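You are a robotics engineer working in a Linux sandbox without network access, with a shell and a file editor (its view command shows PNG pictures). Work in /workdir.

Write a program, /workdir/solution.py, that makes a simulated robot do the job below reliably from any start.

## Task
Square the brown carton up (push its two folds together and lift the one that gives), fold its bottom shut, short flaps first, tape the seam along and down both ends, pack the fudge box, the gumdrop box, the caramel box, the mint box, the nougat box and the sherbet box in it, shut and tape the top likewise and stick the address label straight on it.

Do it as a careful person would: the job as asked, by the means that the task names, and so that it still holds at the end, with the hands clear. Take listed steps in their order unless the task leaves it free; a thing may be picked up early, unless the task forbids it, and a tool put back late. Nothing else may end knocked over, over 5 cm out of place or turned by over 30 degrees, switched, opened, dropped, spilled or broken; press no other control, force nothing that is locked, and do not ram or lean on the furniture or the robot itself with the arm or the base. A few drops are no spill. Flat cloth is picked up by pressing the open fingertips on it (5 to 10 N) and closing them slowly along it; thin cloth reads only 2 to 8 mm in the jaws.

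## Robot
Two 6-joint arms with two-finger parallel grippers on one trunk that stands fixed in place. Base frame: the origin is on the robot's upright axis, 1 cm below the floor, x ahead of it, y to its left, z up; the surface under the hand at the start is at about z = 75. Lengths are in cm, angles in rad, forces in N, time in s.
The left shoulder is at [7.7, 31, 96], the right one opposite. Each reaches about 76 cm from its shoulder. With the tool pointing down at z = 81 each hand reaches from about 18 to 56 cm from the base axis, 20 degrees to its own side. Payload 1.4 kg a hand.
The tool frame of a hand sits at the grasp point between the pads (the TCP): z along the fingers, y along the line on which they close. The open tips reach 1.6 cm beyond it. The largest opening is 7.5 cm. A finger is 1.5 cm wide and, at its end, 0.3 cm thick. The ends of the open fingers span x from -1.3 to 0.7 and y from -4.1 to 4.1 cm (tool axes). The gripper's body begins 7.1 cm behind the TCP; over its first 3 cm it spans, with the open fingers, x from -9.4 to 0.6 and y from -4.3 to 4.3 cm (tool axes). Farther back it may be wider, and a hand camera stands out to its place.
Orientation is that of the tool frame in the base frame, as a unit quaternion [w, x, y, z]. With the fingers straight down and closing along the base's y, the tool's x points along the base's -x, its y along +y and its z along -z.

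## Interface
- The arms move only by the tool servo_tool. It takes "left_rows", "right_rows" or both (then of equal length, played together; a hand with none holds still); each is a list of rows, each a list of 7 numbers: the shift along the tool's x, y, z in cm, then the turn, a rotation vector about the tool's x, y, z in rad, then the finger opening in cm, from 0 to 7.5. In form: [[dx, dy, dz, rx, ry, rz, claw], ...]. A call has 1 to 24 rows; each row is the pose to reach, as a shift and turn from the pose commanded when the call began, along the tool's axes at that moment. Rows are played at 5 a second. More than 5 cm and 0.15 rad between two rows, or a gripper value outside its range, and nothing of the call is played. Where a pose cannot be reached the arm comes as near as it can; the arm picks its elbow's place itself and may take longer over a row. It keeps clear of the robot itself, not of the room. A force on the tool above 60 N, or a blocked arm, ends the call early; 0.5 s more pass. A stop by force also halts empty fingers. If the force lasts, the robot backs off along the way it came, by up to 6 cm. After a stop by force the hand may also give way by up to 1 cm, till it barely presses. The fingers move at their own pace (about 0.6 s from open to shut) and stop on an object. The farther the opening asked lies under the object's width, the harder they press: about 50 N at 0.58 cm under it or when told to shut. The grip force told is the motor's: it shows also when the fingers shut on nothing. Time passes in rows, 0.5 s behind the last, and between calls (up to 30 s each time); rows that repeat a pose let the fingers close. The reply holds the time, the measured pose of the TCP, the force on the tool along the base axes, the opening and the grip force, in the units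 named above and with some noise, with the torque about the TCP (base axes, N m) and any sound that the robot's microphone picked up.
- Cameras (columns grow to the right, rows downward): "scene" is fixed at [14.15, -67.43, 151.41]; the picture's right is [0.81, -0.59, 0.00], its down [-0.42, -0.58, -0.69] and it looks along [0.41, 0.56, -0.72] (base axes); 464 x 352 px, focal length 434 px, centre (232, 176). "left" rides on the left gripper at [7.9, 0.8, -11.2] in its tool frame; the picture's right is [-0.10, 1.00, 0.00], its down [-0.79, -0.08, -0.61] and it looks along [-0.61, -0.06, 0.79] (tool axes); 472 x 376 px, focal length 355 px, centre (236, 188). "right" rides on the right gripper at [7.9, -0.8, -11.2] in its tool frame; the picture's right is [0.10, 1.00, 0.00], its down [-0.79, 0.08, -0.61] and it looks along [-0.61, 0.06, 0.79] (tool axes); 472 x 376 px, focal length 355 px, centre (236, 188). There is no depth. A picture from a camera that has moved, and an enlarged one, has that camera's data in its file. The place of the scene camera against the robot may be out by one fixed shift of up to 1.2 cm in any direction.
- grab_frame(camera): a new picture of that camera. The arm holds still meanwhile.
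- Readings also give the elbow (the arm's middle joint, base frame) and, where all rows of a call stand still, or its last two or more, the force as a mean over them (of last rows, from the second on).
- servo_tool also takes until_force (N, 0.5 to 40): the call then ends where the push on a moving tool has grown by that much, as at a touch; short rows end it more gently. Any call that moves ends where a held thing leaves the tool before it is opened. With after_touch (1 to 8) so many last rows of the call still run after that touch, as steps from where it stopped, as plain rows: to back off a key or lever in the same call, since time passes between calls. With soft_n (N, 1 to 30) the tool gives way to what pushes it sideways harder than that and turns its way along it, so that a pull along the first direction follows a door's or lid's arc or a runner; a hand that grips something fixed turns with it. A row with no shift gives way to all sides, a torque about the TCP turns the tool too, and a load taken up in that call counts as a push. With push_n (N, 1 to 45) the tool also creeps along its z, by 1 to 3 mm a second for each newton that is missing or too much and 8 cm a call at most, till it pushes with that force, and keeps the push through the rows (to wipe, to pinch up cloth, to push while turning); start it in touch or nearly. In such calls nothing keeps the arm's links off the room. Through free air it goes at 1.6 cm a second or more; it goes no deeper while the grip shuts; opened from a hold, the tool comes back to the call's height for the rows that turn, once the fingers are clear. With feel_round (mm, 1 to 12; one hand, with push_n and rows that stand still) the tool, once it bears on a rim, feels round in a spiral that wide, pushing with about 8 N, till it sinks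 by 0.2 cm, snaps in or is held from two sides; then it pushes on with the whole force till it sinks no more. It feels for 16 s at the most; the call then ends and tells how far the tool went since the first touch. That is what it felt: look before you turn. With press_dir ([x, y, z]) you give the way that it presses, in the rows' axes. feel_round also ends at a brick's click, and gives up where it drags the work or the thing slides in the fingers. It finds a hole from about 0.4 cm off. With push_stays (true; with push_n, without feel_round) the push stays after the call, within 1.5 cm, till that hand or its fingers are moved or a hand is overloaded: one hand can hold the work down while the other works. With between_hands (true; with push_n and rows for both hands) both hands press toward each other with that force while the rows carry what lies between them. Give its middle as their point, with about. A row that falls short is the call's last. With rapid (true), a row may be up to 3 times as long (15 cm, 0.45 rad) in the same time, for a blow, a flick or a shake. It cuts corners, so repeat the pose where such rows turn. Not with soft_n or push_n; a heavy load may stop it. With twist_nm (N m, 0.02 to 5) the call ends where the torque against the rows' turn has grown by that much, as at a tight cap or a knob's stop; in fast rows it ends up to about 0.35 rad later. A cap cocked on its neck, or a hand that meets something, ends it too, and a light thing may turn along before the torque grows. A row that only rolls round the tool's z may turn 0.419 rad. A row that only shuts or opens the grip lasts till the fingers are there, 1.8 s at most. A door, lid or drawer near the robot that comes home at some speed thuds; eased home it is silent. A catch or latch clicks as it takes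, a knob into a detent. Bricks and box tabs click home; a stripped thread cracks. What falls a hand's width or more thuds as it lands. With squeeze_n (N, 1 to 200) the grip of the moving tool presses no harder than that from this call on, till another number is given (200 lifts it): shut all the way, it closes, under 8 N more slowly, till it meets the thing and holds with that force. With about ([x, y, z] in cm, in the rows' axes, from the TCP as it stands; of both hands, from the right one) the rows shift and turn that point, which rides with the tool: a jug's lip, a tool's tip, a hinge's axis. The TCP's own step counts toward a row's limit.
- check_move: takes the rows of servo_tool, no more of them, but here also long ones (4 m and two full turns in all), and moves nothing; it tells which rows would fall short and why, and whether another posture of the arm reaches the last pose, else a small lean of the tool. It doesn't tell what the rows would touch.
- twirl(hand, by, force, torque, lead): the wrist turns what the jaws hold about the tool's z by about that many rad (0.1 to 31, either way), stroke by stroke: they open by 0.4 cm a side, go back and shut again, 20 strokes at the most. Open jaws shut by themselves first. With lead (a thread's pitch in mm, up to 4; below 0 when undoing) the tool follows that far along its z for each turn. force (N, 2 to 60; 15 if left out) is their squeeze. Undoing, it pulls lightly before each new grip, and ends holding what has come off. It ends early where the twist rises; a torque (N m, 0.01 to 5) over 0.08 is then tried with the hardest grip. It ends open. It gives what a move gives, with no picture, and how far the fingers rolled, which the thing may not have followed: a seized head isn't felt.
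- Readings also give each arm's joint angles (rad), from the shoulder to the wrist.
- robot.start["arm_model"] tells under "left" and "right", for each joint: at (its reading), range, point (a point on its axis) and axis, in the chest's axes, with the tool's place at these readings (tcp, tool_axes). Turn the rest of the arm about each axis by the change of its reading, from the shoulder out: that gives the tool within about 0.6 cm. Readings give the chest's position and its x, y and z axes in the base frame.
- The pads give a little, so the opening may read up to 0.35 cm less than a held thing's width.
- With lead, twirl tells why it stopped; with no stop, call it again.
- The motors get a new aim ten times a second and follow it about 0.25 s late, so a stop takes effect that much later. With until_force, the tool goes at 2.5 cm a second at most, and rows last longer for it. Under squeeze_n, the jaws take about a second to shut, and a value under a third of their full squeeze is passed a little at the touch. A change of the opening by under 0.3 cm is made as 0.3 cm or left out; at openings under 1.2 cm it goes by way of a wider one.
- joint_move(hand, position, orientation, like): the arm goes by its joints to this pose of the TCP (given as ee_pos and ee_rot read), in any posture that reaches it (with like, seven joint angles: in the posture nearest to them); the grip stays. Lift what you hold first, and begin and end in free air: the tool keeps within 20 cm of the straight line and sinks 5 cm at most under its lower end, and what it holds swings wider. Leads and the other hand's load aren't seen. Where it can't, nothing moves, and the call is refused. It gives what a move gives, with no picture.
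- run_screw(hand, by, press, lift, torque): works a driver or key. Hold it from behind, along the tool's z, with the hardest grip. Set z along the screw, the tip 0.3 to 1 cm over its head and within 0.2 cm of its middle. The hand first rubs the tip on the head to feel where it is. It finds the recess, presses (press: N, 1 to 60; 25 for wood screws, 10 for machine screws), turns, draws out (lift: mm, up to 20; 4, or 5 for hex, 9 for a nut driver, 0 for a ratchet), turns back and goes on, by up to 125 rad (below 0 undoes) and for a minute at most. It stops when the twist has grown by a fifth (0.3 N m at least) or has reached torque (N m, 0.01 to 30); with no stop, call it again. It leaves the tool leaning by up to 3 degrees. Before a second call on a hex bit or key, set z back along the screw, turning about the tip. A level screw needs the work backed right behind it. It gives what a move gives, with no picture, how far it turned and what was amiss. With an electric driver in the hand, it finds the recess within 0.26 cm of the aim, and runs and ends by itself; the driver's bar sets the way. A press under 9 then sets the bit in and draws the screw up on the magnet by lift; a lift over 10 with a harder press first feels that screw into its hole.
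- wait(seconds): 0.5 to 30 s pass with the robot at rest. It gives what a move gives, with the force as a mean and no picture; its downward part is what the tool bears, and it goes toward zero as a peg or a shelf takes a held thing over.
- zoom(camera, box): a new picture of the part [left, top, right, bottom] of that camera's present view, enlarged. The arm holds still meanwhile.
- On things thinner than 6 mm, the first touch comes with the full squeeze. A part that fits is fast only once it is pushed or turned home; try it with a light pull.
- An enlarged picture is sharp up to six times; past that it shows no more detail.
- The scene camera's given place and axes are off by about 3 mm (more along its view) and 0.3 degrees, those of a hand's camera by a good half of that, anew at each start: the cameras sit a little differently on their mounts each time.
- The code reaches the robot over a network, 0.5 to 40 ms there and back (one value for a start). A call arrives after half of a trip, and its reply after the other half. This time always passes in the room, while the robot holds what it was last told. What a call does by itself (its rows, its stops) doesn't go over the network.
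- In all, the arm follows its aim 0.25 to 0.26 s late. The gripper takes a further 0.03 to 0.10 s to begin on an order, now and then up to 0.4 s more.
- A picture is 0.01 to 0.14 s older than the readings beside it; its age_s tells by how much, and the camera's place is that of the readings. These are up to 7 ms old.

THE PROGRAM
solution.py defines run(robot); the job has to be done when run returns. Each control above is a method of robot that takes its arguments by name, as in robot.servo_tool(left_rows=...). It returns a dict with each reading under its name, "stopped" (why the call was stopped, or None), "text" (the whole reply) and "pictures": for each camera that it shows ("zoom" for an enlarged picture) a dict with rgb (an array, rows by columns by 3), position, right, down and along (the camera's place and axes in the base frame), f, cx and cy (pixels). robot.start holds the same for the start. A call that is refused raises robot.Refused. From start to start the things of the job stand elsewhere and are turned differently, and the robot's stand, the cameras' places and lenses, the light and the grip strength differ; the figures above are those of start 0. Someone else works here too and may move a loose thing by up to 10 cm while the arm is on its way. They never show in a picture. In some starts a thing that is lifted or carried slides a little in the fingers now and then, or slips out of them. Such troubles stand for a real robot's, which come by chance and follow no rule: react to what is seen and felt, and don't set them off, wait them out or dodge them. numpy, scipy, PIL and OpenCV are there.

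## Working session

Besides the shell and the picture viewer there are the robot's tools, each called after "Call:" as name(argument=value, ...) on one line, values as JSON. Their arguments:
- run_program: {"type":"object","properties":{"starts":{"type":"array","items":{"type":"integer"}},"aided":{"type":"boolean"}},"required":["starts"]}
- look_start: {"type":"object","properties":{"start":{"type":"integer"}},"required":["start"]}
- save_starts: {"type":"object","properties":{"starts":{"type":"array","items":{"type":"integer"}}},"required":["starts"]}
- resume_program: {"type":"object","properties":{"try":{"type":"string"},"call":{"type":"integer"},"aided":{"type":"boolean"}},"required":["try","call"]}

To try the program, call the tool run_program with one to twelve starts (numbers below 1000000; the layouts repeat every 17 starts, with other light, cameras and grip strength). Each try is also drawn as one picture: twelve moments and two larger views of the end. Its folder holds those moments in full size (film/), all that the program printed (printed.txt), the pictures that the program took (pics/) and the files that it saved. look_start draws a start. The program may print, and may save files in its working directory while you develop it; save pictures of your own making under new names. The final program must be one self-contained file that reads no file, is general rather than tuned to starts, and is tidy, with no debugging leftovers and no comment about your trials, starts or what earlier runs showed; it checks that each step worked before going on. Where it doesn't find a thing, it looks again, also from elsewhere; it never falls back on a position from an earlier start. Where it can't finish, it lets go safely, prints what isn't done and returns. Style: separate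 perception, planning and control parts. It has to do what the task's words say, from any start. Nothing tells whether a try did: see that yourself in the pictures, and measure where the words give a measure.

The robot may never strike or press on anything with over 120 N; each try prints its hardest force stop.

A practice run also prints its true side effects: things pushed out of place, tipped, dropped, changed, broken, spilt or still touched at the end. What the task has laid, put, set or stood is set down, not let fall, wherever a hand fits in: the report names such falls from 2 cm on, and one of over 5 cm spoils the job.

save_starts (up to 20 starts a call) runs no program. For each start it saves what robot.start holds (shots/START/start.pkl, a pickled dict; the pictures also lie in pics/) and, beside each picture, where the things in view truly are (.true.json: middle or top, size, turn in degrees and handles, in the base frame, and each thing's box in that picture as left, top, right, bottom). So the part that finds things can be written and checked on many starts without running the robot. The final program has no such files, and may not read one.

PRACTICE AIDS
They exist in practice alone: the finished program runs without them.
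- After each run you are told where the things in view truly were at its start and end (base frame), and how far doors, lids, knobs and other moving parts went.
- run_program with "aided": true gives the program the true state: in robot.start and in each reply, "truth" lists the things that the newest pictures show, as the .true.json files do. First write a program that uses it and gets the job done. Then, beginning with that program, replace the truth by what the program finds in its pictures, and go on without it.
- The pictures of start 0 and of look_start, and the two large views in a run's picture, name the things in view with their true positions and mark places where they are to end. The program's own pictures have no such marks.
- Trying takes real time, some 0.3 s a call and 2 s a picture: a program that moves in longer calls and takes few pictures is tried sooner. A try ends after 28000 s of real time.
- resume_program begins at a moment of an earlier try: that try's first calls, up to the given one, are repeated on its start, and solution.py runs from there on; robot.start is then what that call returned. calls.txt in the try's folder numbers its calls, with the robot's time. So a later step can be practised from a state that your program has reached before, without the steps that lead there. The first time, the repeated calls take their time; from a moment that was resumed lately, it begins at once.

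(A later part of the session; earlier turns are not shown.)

```bash
cd /workdir && sed -n 1,230p src/g_plans.py
```

```text
# =============================================================================================
# Planning: where to work, and how to take hold of each thing
# =============================================================================================

def from_above(tools, height):
    """Paths that come straight down to the tool poses."""
    return np.stack([shift(z=height) @ tools, tools], -3)


HANGING_GRASP = shift(10, 0, -0.8) @ rot_y(165) @ rot_z(180)      # the tool in the gun's frame, turned so that the gun can hang


def plan_gun_grasp(arm, room, *guns):
    """The plain grasp from above, pitched as little as reaches the gun at each of these places."""
    pitches = np.arange(5, 51, 5)
    grasps = shift(10, 0, -0.8) @ rot_y(180 - pitches)
    comfort = np.min([rate_paths(arm, from_above(gun.own_frame @ grasps, 11), room, OPEN) for gun in guns], 0)
    return grasps[best_of(comfort - 0.008 * pitches, 'take hold of the tape gun')]


def gun_load(grasp):
    return np.c_[apply(inverse(grasp), Gun.BALLS[:, :3]), Gun.BALLS[:, 3]]


def gun_on_seam(carton, along, up, dip):
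    """The gun's pose with its roller at this place in the seam's plane; at a dip of 90 it hangs plumb."""
    return carton.frame @ shift(along, 0, up) @ rot_x(90) @ rot_z(-dip) @ pose(-Gun.ROLLER)


TAB = 5.7                           # how far the tape goes down each end
FIRST_DIP, LAST_DIP = 98, 46


def rate_work_spots(arms, place, upright):
    """Where the carton stands on the table and the gun can go along all of its seam, and the merit of each spot.

    The seam points just past the left shoulder, so that the left arm can reach along the gun's far side.
    """
    shoulder = place_of(arms['left'].base)
    x, y, past = grid(np.arange(40, 53, 1), np.arange(-20, 15, 1.5), [1, 3, 5, 8])
    yaw = bearing([x - shoulder[0], y - shoulder[1]]) + past
    spots = Carton(x, y, place.table, yaw, place.carton.scale, corner=90, L=-16 * upright, lying=False, other_end_shut=upright)
    wall, grasp = spots.end + Gun.ROLLER_RADIUS, HANGING_GRASP
    stations = ((wall + 4, -TAB, FIRST_DIP), (wall + 2, 3, FIRST_DIP), (0, 3, 75), (-wall, 3, LAST_DIP), (-wall, 1 - TAB, LAST_DIP + 1))
    paths = np.stack([gun_on_seam(spots, along, spots.top + up, dip) @ grasp for along, up, dip in stations], 1)
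    room = room_of(place, place.carton, place.gun, *place.boxes.values())
    ground = spots.patch((-12.5, 12.5), (-9, 9))
    return spots, (rate_paths(arms['right'], paths, room, 2.2, 0, gun_load(grasp)) - 0.02 * np.abs(past - 5)
                   + 0.06 * np.minimum(place.inside_edges(ground).min(1), 1.5)
                   + 0.04 * np.minimum(distance_to([place.label, place.board], ground).min(1), 8))


def plan_closing_spot(arms, place, upright):
    """Where one end of the carton is folded shut and taped, within good reach of both hands."""
    spots, merit = rate_work_spots(arms, place, upright)
    return spots.moved_to(spots.frame[best_of(merit - 0.004 * np.hypot(spots.x - 42, spots.y + 7), 'tape the carton on the table')])


def plan_packing_spot(arms, place):
    """Near enough for the left hand to reach down into the carton."""
    spots, merit = rate_work_spots(arms, place, True)
    reach = norm((spots.place - place_of(arms['left'].base))[:, :2])
    return spots.moved_to(spots.frame[best_of(merit - 0.08 * np.maximum(reach, 45), 'pack the carton on the table')])


def plan_gun_rest(arm, place, spot):
    """Where the gun can lie out of the way, turned so that either grasp reaches it."""
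    x, y, yaw = grid(np.arange(12, 42, 2), np.arange(-76, -44, 2), np.arange(0, 80, 6))
    guns = replace(place.gun, x=x, y=y, yaw=yaw)
    room = room_of(place, place.gun)
    comfort = np.minimum(*(rate_paths(arm, from_above(guns.own_frame @ grasp, 11), room, OPEN)
                           for grasp in (HANGING_GRASP, plan_gun_grasp(arm, room, place.gun))))
    ground = np.concatenate([guns.patch((0, 13), (-1, 1)), guns.patch((14, 31), (-4.5, 7.5))], 1)
    merit = (comfort + 0.1 * np.minimum(place.inside_edges(guns.patch((11, 27), (-2, 5))).min(1), 5)
             + 0.1 * np.minimum(distance_to(place.things(place.gun), ground).min(1), 4)
             + 0.015 * np.minimum(norm(ground - spot.point(14, 0, 0)).min(1), 22)
             - 0.004 * norm(guns.point(15, 0, 0) - place.gun.point(15, 0, 0)))
    return guns.moved_to(guns.frame[best_of(merit, 'lay the tape gun down within reach')])


def plan_squaring_spot(place, spot):
    """Where to slide the flat carton, with room at both folds for a finger."""
    carton = place.carton
    x, y, yaw = grid(np.arange(38, 52, 1.5), np.arange(-22, 12, 2), np.arange(-100, -74, 5))
    ways = [replace(carton, x=carton.x + part * (x - carton.x), y=carton.y + part * (y - carton.y),
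                    yaw=carton.yaw + part * (yaw - carton.yaw)) for part in (0.2, 0.5, 0.8, 1)]
    fixed, goals = [place.label, place.gun, place.board], ways[-1]
    space = [distance_to(fixed, way.patch((-21, 21), (-14, 14))).min(1) for way in ways]
    merit = (np.minimum(np.min(space, 0), 2) + np.minimum(space[-1], 4)
             + np.minimum(distance_to(fixed, goals.point(22, 0, 1.5)), 7)
             + np.minimum(place.inside_edges(goals.patch((-21, 4), (-14, 14))).min(1), 0)
             - 0.1 * np.hypot(x - spot.x + 1, y - spot.y) - 0.05 * np.abs(yaw + 87))
    return goals.moved_to(goals.frame[merit.argmax()])


def plan_rolling_spot(place, spot):
    """Where the carton comes to lie when it has been drawn back and rolled away from the robot."""
    x, y, yaw = grid(np.arange(38, 56), np.arange(-10, 11, 2), np.arange(-85, -29, 5))
    goals = replace(spot, x=x, y=y, yaw=yaw, lying=True, other_end_shut=True)
    ground = goals.patch((-12.5, 12.5), (-26, 9.5))
    space = np.min([distance_to([place.label, place.board], ground).min(1), PEDESTAL.distance(ground + 9 * UP).min(1),
                    place.inside_edges(goals.patch((-11, 11), (-9.5, -9))).min(1)], 0)
    merit = np.minimum(space, 2.5) - 0.03 * np.abs(yaw - spot.yaw + 18) - 0.1 * np.hypot(x - spot.x - 2, y - spot.y - 7)
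    return goals.moved_to(goals.frame[merit.argmax()])


def fold_touch(carton, hand, pitch, corner=0., up=0., out=0.):
    """A fingertip at the lying carton's left fold, or at its right one as that swings up to `corner`."""
    half = (carton.length + carton.width * cos(carton.corner)) / 2
    along = -half - CARD - out if hand == 'left' else carton.length - half + carton.width * cos(corner) + 2 * CARD + out
    height = up + (hand == 'right') * carton.width * sin(corner)
    lean = np.maximum(28, 0.75 * (corner - 40)) if hand == 'left' else 15 + np.clip(0.1 * (corner - 20), 0, 7)
    return fingertip_at(carton.point(along, 0, height), carton.frame @ rot_y(-lean) @ rot_z(90) @ rot_y(180 - pitch))


def fold_clasp(carton, hand, pitch, up=0., out=0.):
    """The open hand with its outer finger's pad at a fold of the flat carton, and the other finger above it."""
    side = SIDE[hand]
    outer = carton.frame @ shift(side * ((carton.length + carton.width) / 2 + CARD + out), 0, up) @ rot_y(side * 20)
    return outer @ shift(-side * OPEN / 2) @ rot_z(90) @ rot_y(180 - pitch) @ pose(-FINGERTIP)


STRADDLE_GAP = 5.2


def fold_straddle(carton, pitch, corner, up, gap, out=0.):
    """The open fingers astride the raised right fold, with the inner one's tip over the upper wall.

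    At the straddling gap the outer one's tip is at the right wall.
    """
    lean, slope = 38, np.clip(corner, 52, 104)
    fold = carton.length / 2 + carton.width * (cos(corner) - cos(carton.corner) / 2) + CARD
    along = fold - (STRADDLE_GAP * sin(lean) - up) * cos(slope) / sin(slope) - STRADDLE_GAP * cos(lean)
    inner = carton.frame @ shift(along + out, 0, carton.width * sin(corner) + 2 * CARD + up)
    return inner @ rot_y(lean - 20 * ramp(corner, 104, 136)) @ shift(gap / 2) @ rot_z(90) @ rot_y(180 - pitch) @ pose(-FINGERTIP)


def plan_fold_pitch(arm, poses, room, gap, liked=15):
    """The forward pitch at which a hand keeps its fold within reach; `poses` gives its poses for a pitch."""
    pitches = np.arange(-25, 51, 5)
    comfort = rate_paths(arm, np.stack(poses(pitches), 1), room, gap)
    return pitches[best_of(comfort - 0.003 * np.abs(pitches - liked), 'reach the carton\'s fold')]


def flap_pinch(carton, name, along, slant, flip, depth, angle=None):
    """The tool with its pads on both faces of a flap, the fingers slanting along its crease."""
    return carton.flap_frame(name, angle) @ shift(along, 0, carton.flap - depth) @ rot_y(180 - slant) @ rot_z(flip)


PINCH_GAP = 4.5


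def plan_pinch(arm, name, states, room, middling=0.004):
    """Poses of a pinch that holds a flap through states of the carton; the first and last are clear of it.

    A state is a pair: a motion of the whole carton, and the carton that it is applied to.
    """
    half = states[0][1].span(name) / 2 - 2.5
    along, slant, flip, depth = grid(np.linspace(-half, half, 9), np.arange(-80, 81, 8), [0, 180], [1.2, 2.2])
    pinches = [motion @ flap_pinch(carton, name, along, slant, flip, depth) for motion, carton in states]
    rooms = []
    for motion, carton in states:
        blocks = [Block(motion @ block.frame, block.half) for block in carton.blocks()]
        flap = blocks.pop(4 + FLAPS.index(name))
        rooms.append(room.plus(blocks, [flap]))
    comfort, ends = rate_paths(arm, np.stack(pinches, 1), rooms, 0, 0), []
    for end in (0, -1):
        (motion, carton), flap = states[end], rooms[end].grasped[-1]
        below = (pinches[end][:, :3, :3] @ FINGER_BALLS[:, :3].T).swapaxes(1, 2) @ -flap.frame[:3, 2] + FINGER_BALLS[:, 3]
        ends.append(motion @ flap_pinch(carton, name, along, slant, flip, -1.2 - below.max(1)))
        comfort = np.minimum(comfort, rate_paths(arm, np.stack([ends[-1], pinches[end]], 1), rooms[end], PINCH_GAP, 0) + 0.05)
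    best = best_of(comfort - middling * np.abs(along) - 0.001 * np.abs(slant) + 0.06 * depth, 'pinch the flap')
    return np.array([tools[best] for tools in (ends[0], *pinches, ends[1])])


def folding(carton, name, angle):
    """States of the carton while one flap is folded to the angle."""
    return [(np.eye(4), replace(carton, **{name: now})) for now in np.linspace(getattr(carton, name), angle, 5)]


def standing_up(lying, goal, bend):
    """States of a lying carton that is lifted by its upper flap, set on an edge, and tipped upright at the goal."""
    upright, half_width = replace(lying, lying=False), lying.width / 2 + CARD
    first = lying.frame @ shift(y=lying.flap / 2 - lying.rim / 2)
    last = goal.frame @ shift(y=-half_width)
    states = [(np.eye(4), replace(lying, F=-bend))]
    for tilt, part, lift in ((75, 0, 1), (60, 0.15, 2.5), (50, 0.6, 2.5), (43, 1, 2), (43, 1, -0.2), (30, 1, -0.2),
                             (15, 1, -0.1), (0, 1, 0)):
        tipped = rot_x(tilt) @ shift(y=half_width)
        swing = min(0, apply(tipped, [0, half_width, lying.rim])[1])
        motion = blend(first, last, part) @ shift(0, -swing, lift) @ tipped
        states.append((motion @ inverse(upright.frame), replace(upright, F=-bend * tilt / 90)))
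    return states


def plan_slide(arm, hand, carton, goal, room, squeeze):
    """Poses in which a gripping fingertip on a long wall takes the standing carton along; the first and last are clear of it.

    The left hand has the far wall, the right one the near wall.
    """
    ways = [carton.moved_to(blend(carton.frame, goal.frame, part)) for part in (0, 0, 0.5, 1, 1)]
    frames = [way.frame @ shift(0, -SIDE[hand] * (carton.width / 2 + CARD + out), carton.rim - 3.5)
              for way, out in zip(ways, (3, 0, 0, 0, 3))]
    return plan_touch(arm, frames, [room.plus(way.blocks()) for way in ways], vec(0, SIDE[hand] * squeeze, 0))


def plan_roll(arm, hand, carton, goal, room, squeeze):
    """Poses of the fingertip on this hand's end wall; the first and last are clear of it.

    The carton is tilted onto its far edge, drawn back, and laid over that edge at the goal. The left
    fingertip grips and turns with it until it is past its balance; the right one is a smooth pivot.
    """
    first, last = carton.frame @ shift(y=carton.width / 2 + CARD), goal.frame @ shift(y=-carton.top / 2)
    most, quality = (60, tip_grip) if hand == 'left' else (0, tip_glide)
    frames, rooms = [], []
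    for tilt, part, out in [(0, 0, 3), (0, 0, 0), (10, 0, 0), *((tilt, 1, 0) for tilt in (10, 28, 44, 60, 75, 90)), (90, 1, 3)]:
        motion = blend(first, last, part) @ shift(z=-0.6 * (tilt > 10)) @ rot_x(-tilt) @ inverse(first)
        frames.append(motion @ carton.frame @ shift(SIDE[hand] * (carton.end + out), -4, 14) @ rot_x(max(0, tilt - most)))
        rooms.append(room.plus(Block(motion @ block.frame, block.half) for block in carton.blocks()))
    return plan_touch(arm, frames, rooms, -SIDE[hand] * squeeze * X, quality)


def box_grasps(box, along, pitch, flip, roll=0, skew=0):
    """Tool poses in the box's frame, with the fingertips just over the table and the pads about `along` the box."""
    up = max(0.2, box.size[2] - 3.2) + 0.9 * np.abs(sin(pitch)) + 4 * np.abs(sin(roll))
    tip = shift(along, 0, up) @ rot_z(flip + skew) @ shift(-1.2 * sin(pitch)) @ rot_x(roll) @ rot_y(180 + pitch)
    return tip @ pose(-FINGERTIP)


def box_load(box, in_tool):
```

```bash
cd /workdir && sed -n 230,450p src/g_plans.py
```

```text
def box_load(box, in_tool):
    """Balls that cover a box whose frame has this pose in the tool's."""
    radius = box.size[2] / 2
    return np.c_[apply(in_tool, rectangle(*np.abs(box.size[:2] - 2 * radius)) + radius * UP), np.full(4, radius + 0.3)]


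def rate_picks(arm, box, room, neat):
    """The grasps that can be had: their values, the pose that gets each, and its comfort.

    The hand may come askew, as the closing fingers turn the box straight; for a neat grasp, only a little.
    """
    along, pitch, flip = grid(np.linspace(-1, 1, 7) * (box.size[0] / 2 - 1.5), np.arange(-78, 79, 6), [0, 180])
    roll, skew = grid([0], [0, -8, 8]) if neat else grid([0, -10, 10], [0, -8, 8, -16, 16])
    picks = box.frame @ box_grasps(box, along[:, None], pitch[:, None], flip[:, None], roll, skew)
    comfort = rate_paths(arm, from_above(picks.reshape(-1, 4, 4), 5), room.plus(grasped=box.blocks()), OPEN, 0)
    comfort = comfort.reshape(picks.shape[:2]) - 0.012 * np.abs(roll) - 0.0003 * skew ** 2
    comfort[np.abs(along)[:, None] + 2.5 * np.abs(sin(skew)) > box.size[0] / 2 - 1.3] = -np.inf
    usable = np.flatnonzero(np.isfinite(comfort).any(1))
    return (np.array([along, pitch, flip])[:, usable], picks[usable, comfort[usable].argmax(1)],
            (comfort.max(1) - 0.03 * along ** 2 - 0.001 * np.abs(pitch))[usable])


def plan_transfer(arm, box, goals, merits, room, goal_room, release, neat):
    """The index of the best goal frame, and the poses at which to take the box and to set it down there."""
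    grasps, picks, comfort = rate_picks(arm, box, room, neat)
    if not neat:
        comfort[comfort < -0.05] = -np.inf
    puts = goals[:, None] @ box_grasps(box, *grasps)
    ease = rate_paths(arm, from_above(puts.reshape(-1, 4, 4), 5), goal_room, release, 0).reshape(puts.shape[:2])
    goal, grasp = np.unravel_index(best_of(ease + merits[:, None] + comfort, 'move the box'), ease.shape)
    return goal, picks[grasp], puts[goal, grasp]


def busy_ground(*areas):
    """Points that cover the areas, each given as a carton and limits in its frame."""
    return np.vstack([carton.patch(along, across) for carton, along, across in areas])


def free_spots(arm, box, place, busy, room):
    """Frames that are clear of the busy ground, and where the hand can take the box again in this room; with their merits.

    Best are those that allow the pitches needed for packing, and then the outermost, as they leave space for more boxes.
    """
    x, y, turn = grid(np.arange(20, 66, 1.5), np.arange(14, 66, 1.5), np.arange(-90, 90, 22.5))
    boxes = replace(box, x=x, y=y, table=place.table, yaw=bearing([x - 6, y - 30]) + turn)
    space = distance_to(place.things(box), boxes.patch((-4, 4), (-4, 4), 4)).min(1)
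    apart, inside, reach = cdist(boxes.place, busy).min(1) - 4.5, place.inside_edges(boxes.place), np.hypot(x - 6, y - 30)
    merit = (0.08 * np.minimum(space, 2) + 0.005 * np.minimum(apart, 22) + 0.03 * np.minimum(inside, 5)
             - 0.015 * np.abs(reach - np.clip(reach, 27, 47)) - 0.4 * sin(turn) ** 2)
    free = np.flatnonzero((space > 0.7) & (apart > 0) & (inside > 3.5))
    picks = boxes.frame[free, None] @ box_grasps(box, 0, *grid([-18, -36, 6, -48], [0, 180]))
    possible = rate_paths(arm, from_above(picks.reshape(-1, 4, 4), 5), room, OPEN, 0).reshape(-1, 4, 2).max(2) > 0.1
    merit[free] += 0.2 * possible[:, :2].sum(1)
    free = free[possible.any(1)]
    best = free[np.argsort(-merit[free])[:200:1 + (len(free) > 100)]]
    return np.concatenate([boxes.frame[best], boxes.frame[best] @ rot_z(180)]), np.tile(merit[best], 2)


def handover_spots(box, carton):
    """Frames on the flat carton where the left hand can take the box over, and the merit of each."""
    along, across, turn = grid([-15, -10, -5], [-5, 0, 5], np.arange(-180, 180, 22.5))
    x, y, top = carton.point(along, across, 3 * CARD).T
    boxes = replace(box, x=x, y=y, table=top, yaw=bearing([x - 6, y - 30]) + turn)
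    return boxes.frame, -0.3 * sin(turn) ** 2 - 0.01 * np.hypot(x - 6, y - 30)


def plan_drag(arm, box, place):
    """Where to draw a box that is far or lies crosswise, and the poses of the fingertip; the first and last are above it.

    The fingertip grips near one end, so the box swings in behind it.
    """
    heading, far, end, side = grid(np.arange(-45, 46, 15), [5, 8], [-1, 1], [-1, 0, 1])
    toward = bearing([6 - box.x, 30 - box.y]) + heading
    first = box.point(end * (box.size[0] / 2 - 1.4), side * (box.size[1] / 2 - 1.3), box.size[2])
    last = first + far[:, None] * vec(cos(toward), sin(toward), 0)
    trail = 0.4 * wrap(box.yaw + 90 * (1 - end) - toward, 360)
    x, y, _ = (last - (box.size[0] / 2 - 1.4) * vec(cos(toward + trail), sin(toward + trail), 0)).T
    goals = replace(box, x=x, y=y, yaw=toward + trail)
    space = distance_to(place.things(box), goals.patch((-4, 4), (-3.5, 3.5))).min(1)
    merit = far * cos(heading) + 4 * np.minimum(space, 2) - 0.1 * np.abs(heading + trail) - 0.05 * np.abs(trail) - 2 * np.abs(side)
    pitch, roll = grid(np.arange(18, 63, 4), [0, -45, 45, -70, 70, -90, 90])
    attitudes = rot_z(bearing(box.place - place_of(arm.base))) @ rot_y(180 - pitch) @ rot_z(roll)
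    grip = tip_grip(attitudes, -UP)
    attitudes, grip = attitudes[grip > 0.02, None], grip[grip > 0.02, None]
    paths = np.stack([fingertip_at(stop, attitudes) for stop in (first + 3 * UP, first, last, last + 3 * UP)], 2).reshape(-1, 4, 4, 4)
    comfort = rate_paths(arm, paths, room_of(place, box), 0, 4).reshape(len(grip), -1) + np.minimum(grip, 0.12)
    best = best_of(20 * comfort + np.where(space > 0, merit, -np.inf), 'draw the box nearer')
    return box.moved_to(goals.frame[best % len(merit)]), paths[best]


def plan_nudge(arm, box, place):
    """Where to push a box that is too far away, and the poses of the fingertip; the first and last are above it."""
    heading, far = grid(np.arange(-80, 81, 10), [4, 7])
    toward = bearing([6 - box.x, 30 - box.y]) + heading
    ways = vec(cos(toward), sin(toward), 0)
    along, across = np.abs(cos(toward - box.yaw)), np.abs(sin(toward - box.yaw))
    behind = 0.5 + 0.5 / np.maximum(along / box.size[0], across / box.size[1])
    goals = replace(box, x=box.x + far * ways[:, 0], y=box.y + far * ways[:, 1])
    space = distance_to(place.things(box), goals.patch((-4, 4), (-3, 3))).min(1)
    merit = far * cos(heading) + 4 * np.minimum(space, 2) + 12 * np.where(along > 0.9, along, across)
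    rooms = [room_of(place)] * 2 + [room_of(place, box)] * 3
    for index in np.argsort(-merit)[:14]:
        frames = [pose(box.place + (ahead - behind[index]) * ways[index] + up * UP)
                  for ahead, up in ((-2, 6), (-2, 1), (far[index], 1), (far[index] - 1.5, 1), (far[index] - 1.5, 6))]
        with contextlib.suppress(NoWay):
            return box.moved_to(goals.frame[index]), plan_touch(arm, frames, rooms, -0.1 * UP, least=-0.45)
    raise NoWay('there is no way to push the box nearer')


def plan_flap_push(arm, hand, name, states, rooms, across=0.):
    """Poses in which a shut fingertip hovers before a short flap, and then has it in each later state of the carton."""
    frames = [states[0].flap_frame(name, getattr(states[0], name) - 22)] + [state.flap_frame(name) for state in states[1:]]
    points = [apply(frame, [0, -0.35, 6.6]) + states[0].way(0, across, 0) for frame in frames]
    return plan_stroke(arm, points, [room.plus(state.blocks()) for room, state in zip(rooms, states)],
                       states[0].way(-0.5 * SIDE[hand], 0, -1))


def plan_flap_press(arm, carton, name, room):
    """Poses in which a gripping fingertip takes a creased flap down; the first and last are clear of it."""
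    now = getattr(carton, name)
    stations = [(now - 12, 11), (now - 13, 7.3), *np.linspace((now - 3, 7), (90, 6.6), 5), (45, 11)]
    points = np.array([apply(carton.flap_frame(name, angle), [0, -CARD / 2, out]) for angle, out in stations])
    grip = np.minimum(*(tip_grip(ATTITUDES, carton.flap_frame(name, angle)[:3, 1]) for angle in (now, 80)))
    index, along = grid(np.flatnonzero(grip > 0.03), [0, -3, -6, -8.5])
    paths = fingertip_at(points + carton.way(along, 0, 0)[:, None], ATTITUDES[index, None])
    comfort = rate_paths(arm, paths, room.plus(carton.blocks(name + 'LR')), 0, 4)
    plumb = -ATTITUDES[index, 2, 2]
    return paths[best_of(comfort + np.minimum(grip[index], 0.2) + 0.5 * plumb + 0.02 * along, 'press the flap down')]


def plan_far_hold(arm, carton, room):
    """A fingertip on the shut far flap, as near to the carton's middle as is comfortable."""
    alongs, holds, merits = (3, 5, 7, 9), {}, np.full(4, -np.inf)
    for index, along in enumerate(alongs):
        with contextlib.suppress(NoWay):
            holds[index] = hold = plan_hold(arm, carton.point(along, 3.2, carton.top), room.plus(carton.blocks()), 15, 7)
            merits[index] = min(arm.solve(hold)[1], 0.25) + min(tip_grip(hold, -UP), 0.25) - 0.03 * along
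    return holds[best_of(merits, 'hold the far flap down')]


def plan_seam_hold(arm, carton, room):
    """The open fingers with one tip on each shut long flap, near the left end."""
    along, pitch, skew, flip = grid([-6, -7.5, -9], np.arange(0, 51, 5), [0, -10, 10, -20, 20], [0, 180])
    tools = fingertip_at(carton.point(along, 0, carton.top), carton.frame @ rot_z(skew) @ rot_y(180 - pitch) @ rot_z(flip))
    comfort = rate_paths(arm, from_above(tools, 7), room, OPEN)
    return tools[best_of(comfort - 0.003 * np.abs(pitch - 25) - 0.004 * np.abs(skew), 'hold the flaps down')]


def packing_place(carton, box):
    """The next box as it is to lie, in the carton's frame.

    The right end takes two stacks of two, and the two lowest boxes go before them. The left end stays
    empty, so that its flap can be pushed far in.
    """
    count, (length, width, _) = len(carton.contents), box.size
    side = (1, -1, -1, 1, 1, -1)[count]
    right_end = carton.length / 2 - 0.5
    if count in (1, 3):
        right_end -= carton.contents[0].size[0] + (1.5 if side > 0 else 0.9)
    packed = replace(box, x=right_end - length / 2, y=side * (width / 2 + 0.6), table=2 * CARD, yaw=0)
    if count < 4:
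        return packed
    under = carton.contents[1 - side]
    return replace(packed, x=packed.x - 0.4, y=under.y, table=under.table + under.size[2])


def plan_entry(arm, carton, put, drop, room, gap):
    """Poses that lead from above the open flaps down to `drop` over the pose at which a box is set down."""
    local = inverse(carton.frame) @ shift(z=drop) @ put
    along, across, pitch = grid(np.arange(-1, 5) - local[0, 3], [0.5, 0.8], np.arange(-15, 41, 5))
    rise = carton.rim + carton.flap + 4.5 - local[2, 3]
    paths = np.stack([carton.frame @ pose(place_of(local) + part * vec(along, -across * local[1, 3], rise))
                      @ rot_y(-pitch * part ** 2) @ pose(axes=local[:3, :3]) for part in np.linspace(1, 0, 7)], 1)
    comfort = rate_paths(arm, paths, room, gap, 0) + rate_paths(arm, paths[:, :-2], room, 0)
    return paths[best_of(comfort - 0.002 * np.abs(pitch), 'get into the carton')]


LABEL_FREE = 9.5        # how much of the label sticks out of the fingers
LABEL_PIN = 4.4         # from its middle to where it is pressed on first


def label_pinch(face, tilt, slant, flip):
    """The tool with a label's end between its pads, bent up by the tilt."""
    tip = fingertip_at(vec(0, -1.6 * sin(slant), 0), rot_z(slant) @ rot_y(90) @ rot_z(90 + flip))
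    return face @ shift(Label.LENGTH / 2 - LABEL_FREE) @ rot_y(tilt) @ tip


def peeling(label, pinch, heights):
    """The pinch at these heights over a label, whose far end stays in place until it hangs free."""
    ahead = LABEL_FREE - np.sqrt(LABEL_FREE ** 2 - np.minimum(heights, 0.65 * LABEL_FREE) ** 2)
    return pose(label.way(ahead, 0, heights)) @ pinch


def plan_labelling(arms, place):
    """The label as it is to lie beside the seam, the right hand's pinch at the feeder and there, and the left one's pin."""
    label, carton = place.label, place.carton
    tilt, slant, flip, turn, half = grid([20, 25, 30, 35], np.arange(-60, 61, 7.5), [0, 180], [0, 180], [-1, 1])
    x, y, _ = carton.point(0, half * 0.24 * carton.width, 0).T
    goals = Label(x, y, place.table, carton.yaw + turn, height=carton.top)
    picks, puts = label_pinch(label.face, tilt, slant, flip), label_pinch(goals.face, tilt, slant, flip)
    paths = [np.stack([pose(lying.way(along, 0, up)) @ pinch for along, up in ((-4.5, 0), (0, 0), (2, 8), (-4, 5))], 1)
             for lying, pinch in ((label, picks), (goals, shift(z=0.8) @ puts))]
    rooms = room_of(place, label).plus(label.blocks()[:1]), room_of(place)
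    comfort = np.minimum(*(rate_paths(arms['right'], path, room, 0) for path, room in zip(paths, rooms)))
    merit = np.minimum(comfort, 0.15) - 0.006 * tilt - 0.002 * np.abs(slant)
    while True:
        best = best_of(merit, 'bring the label onto the carton')
        room = replace(room_of(place), balls=arms['right'].swept(paths[1][best, :2], 2))
        with contextlib.suppress(NoWay):
            pin = plan_hold(arms['left'], apply(goals.face[best], LABEL_PIN * X), room, 8, 4)
            return goals.moved_to(goals.frame[best]), picks[best], puts[best], pin
        merit[best] = -np.inf
```

```bash
cd /workdir && cat src/f_planning.py
```

```text
# =============================================================================================
# Planning: postures and routes that keep clear of things
# =============================================================================================

ATTITUDES = pose(axes=Rotation.random(24000, random_state=1).as_matrix())
ATTITUDES = ATTITUDES[ATTITUDES[:, 2, 2] < 0.1]         # the fingers never need to point up


@dataclass(frozen=True)
class Room:
    """What an arm has to keep clear of. Only the fingers may touch what is `grasped`."""
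    table: float
    blocks: tuple = ()
    grasped: tuple = ()
    balls: tuple = ()

    def plus(self, blocks=(), grasped=(), spare=0.):
        grown = tuple(Block(block.frame, block.half + spare) for block in blocks)
        return replace(self, blocks=self.blocks + grown, grasped=self.grasped + tuple(grasped))

    def clearances(self, middles, radii):
        """For each ball."""
        distance = np.minimum.reduce([middles[..., 2] - self.table, PEDESTAL.distance(middles) - 1.8, TRUNK.distance(middles)])
        for block in self.blocks:
            distance = np.minimum(distance, block.distance(middles))
        unfingered = np.s_[..., :-2 * len(FINGER_BALLS)]
        for block in self.grasped:
            distance[unfingered] = np.minimum(distance, block.distance(middles))[unfingered]
        return np.minimum(distance - radii, (self.apart(middles, radii) - 2.5) / 2 if self.balls else np.inf)

    def apart(self, middles, radii):
        """For each ball, how far it is from the other arm."""
        return (cdist(middles.reshape(-1, 3), self.balls[0]) - self.balls[1]).min(-1).reshape(middles.shape[:-1]) - radii


def rate_paths(arm, paths, rooms, gap, touching=2, load=None):
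    """Comfort of each path of tool poses: its joint margin, or less where it passes close to a thing.

    `rooms` is one room, or one for each pose. The last `touching` balls of the fingers may touch.
    """
    joints, margins = arm.solve(paths)
    comfort = np.minimum(margins.min(-1), 0.35)
    comfort[np.abs(np.diff(joints, axis=-2, prepend=joints[:, :1])).max((-1, -2)) > 2] = -1
    for index in range(paths.shape[1]):
        room = rooms[index] if isinstance(rooms, list) else rooms
        alive = comfort > 0
        if not alive.any():
            break
        clearances = room.clearances(*arm.balls(joints[alive, index], gap, load))[:, :-touching or None]
        comfort[alive] = np.minimum(comfort[alive], 0.15 + 0.2 * clearances.min(-1))
    return np.where(comfort > 0, comfort, -np.inf)


def best_of(comfort, what):
    if not np.isfinite(comfort).any():
        raise NoWay(f'there is no way to {what}')
    return int(np.argmax(comfort))


def plan_route(arm, start, goal, room, gap, load):
    """Joint postures from start to goal that keep 3 cm clear, less only near ends that are closer."""
    ends = np.array([start, goal])
    end_places = place_of(arm.tool(ends))
    end_clearances = room.clearances(*arm.balls(ends, gap, load))

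    def slack(corners):
        parts = (1 - np.cos(np.linspace(0, np.pi, 22)))[:, None] / 2
        joints = corners[:, :-1, None] + parts * np.diff(corners, axis=1)[:, :, None]
        tool, (shoulder, _, _, root, _) = arm.chain(joints)
        away = norm(place_of(tool)[..., None, :] - end_places)
        wanted = np.minimum(3, (end_clearances - 0.3 + 0.2 * away[..., None]).min(-2))
        wanted = np.minimum(wanted, 1 + 0.2 * away.min(-1, keepdims=True))
        ahead = ((root - shoulder) * unit(shoulder - place_of(arm.base))).sum(-1) - 6
        return np.minimum((room.clearances(*arm.balls(joints, gap, load)) - wanted).min(-1), ahead).min((1, 2))

    dice = np.random.default_rng(0)
    best = np.linspace(start, goal, 4)
    best_slack = slack(best[None])[0]
    for attempt, spread in enumerate(np.linspace(0.15, 1, 24)):
        if best_slack >= 0:
            break
        if attempt % 3 == 2:
            middles = best[1:3] + dice.normal(0, 0.1, (40, 2, 6))
        else:
            parts = dice.uniform([[0], [0.6]], [[0.4], [1]], (40, 2, 1))
            lift = dice.uniform(0, 1.5 * spread, (40, 1, 1)) * [0, -0.6, -0.4, 0.3, 0, 0]
            middles = start + parts * (goal - start) + lift + dice.normal(0, 0.4 * spread, (40, 2, 6))
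        middles = np.clip(middles, JOINT_RANGE[0] + [0.5, 0.6, 0.5, 0.1, 0.1, 0.1], JOINT_RANGE[1] - [0.5, *[0.1] * 5])
        corners = np.concatenate([np.tile(start, (40, 1, 1)), middles, np.tile(goal, (40, 1, 1))], 1)
        slacks = slack(corners)
        index = np.argmax(100 * np.minimum(slacks, 0) - norm(np.diff(corners, axis=1)).sum(1))
        if slacks[index] > best_slack:
            best, best_slack = corners[index], slacks[index]
    if best_slack < -1:
        raise Trouble('no clear route for the arm')
    return np.vstack([np.linspace(first, second, int(np.abs(second - first).max() / 0.01) + 2)
                      for first, second in zip(best, best[1:])])


def viewpoints(hand, arm, target, distances, room, steepness=45):
    """Postures from which the hand's camera looks past the fingertips at the target."""
    camera = hand_camera(hand)
    sight = ATTITUDES[:, :3, :3] @ camera[:3, :3] @ unit([0, -0.2, 1])
    steep = sight[:, 2] < -sin(steepness)
    ranges = np.random.default_rng(0).uniform(*distances, (steep.sum(), 1))
    tools = pose(target - sight[steep] * ranges, ATTITUDES[steep, :3, :3]) @ pose(-place_of(camera))
    joints, margins = arm.solve(tools)
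    joints = joints[(margins > 0.12) & (np.abs(joints[:, 0]) < 1.3) & (joints[:, 1] > -0.3)]
    return joints[room.clearances(*arm.balls(joints, OPEN)).min(-1) > 3.5]


def spread_out(choices, start):
    """One posture from each set, all as unlike as can be, in an order that is short to travel."""
    chosen = [start]
    for joints in choices:
        if len(joints):
            chosen.append(joints[norm((joints[:, None] - chosen) * [1, 1, 1, 1, 1, 0.5]).min(1).argmax()])
    tour, left = chosen[:1], chosen[1:]
    while left:
        tour.append(left.pop(int(np.argmin(norm(left - tour[-1])))))
    return tour[1:]


def room_of(place, *without):
    return Room(place.table, tuple(block for thing in place.things(*without) for block in thing.blocks()))


def plan_stroke(arm, points, rooms, pointing, gap=0., steadiness=3.):
    """Poses that lead the fingertip through the points, each clear of its room, with little turning."""
    attitudes = ATTITUDES[ATTITUDES[:, :3, 2] @ unit(pointing) > 0.1]
    stages = []
    for point, room in zip(points, rooms):
        joints, margins = arm.solve(fingertip_at(point, attitudes))
        index = np.flatnonzero(margins > 0.04)
        clearance = room.clearances(*arm.balls(joints[index], gap))[:, :-2].min(-1, initial=0.8)
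        index, clearance = index[clearance > -0.8], clearance[clearance > -0.8]
        if not len(index):
            raise Trouble('the fingertip cannot get to where it has to push')
        worth = 4 * np.minimum(margins[index], 0.3) + 2 * clearance + 4 * np.minimum(clearance, 0) + 0.7 * attitudes[index, :3, 2] @ unit(pointing)
        best = np.argsort(-worth)[:900]
        stages.append((joints[index[best]], worth[best]))
    total, steps = stages[0][1], []
    for (before, _), (after, worth) in zip(stages, stages[1:]):
        options = total[:, None] - steadiness * cdist(before, after, 'sqeuclidean')
        total = options.max(0) + worth
        steps.append(options.argmax(0))
    picks = [total.argmax()]
    for step in steps[::-1]:
        picks.append(step[picks[-1]])
    return arm.tool(np.array([joints[pick] for (joints, _), pick in zip(stages, picks[::-1])]))


def plan_touch(arm, frames, rooms, force, quality=tip_grip, least=0.):
    """Poses in which a shut fingertip rides with the frames and can exert the force at their origin.

    The force is given in the frames' axes; the touch has at least the given quality.
    """
    worth = quality(ATTITUDES, force)
    paths = np.array(frames) @ fingertip_at(np.zeros(3), ATTITUDES[worth > least])[:, None]
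    comfort = rate_paths(arm, paths, rooms, 0, 4)
    alive = np.isfinite(comfort)
    strain = joint_margin(arm.straining(paths[alive], (frames[0][:3, :3] @ force, FINGERTIP))).min(1) + 0.05
    comfort[alive] = np.where(strain > 0, np.minimum(comfort[alive], strain), -np.inf)
    return paths[best_of(comfort + (np.minimum(worth, 0.1) + 0.1 * worth)[worth > least], 'put a fingertip there')]


def plan_hold(arm, point, room, force, height, least=0.):
    """The pose in which a shut fingertip presses down on the point, after it has come down from the height."""
    return plan_touch(arm, [pose(point), pose(point + height * UP)], room, -force * UP, least=least)[0]
```

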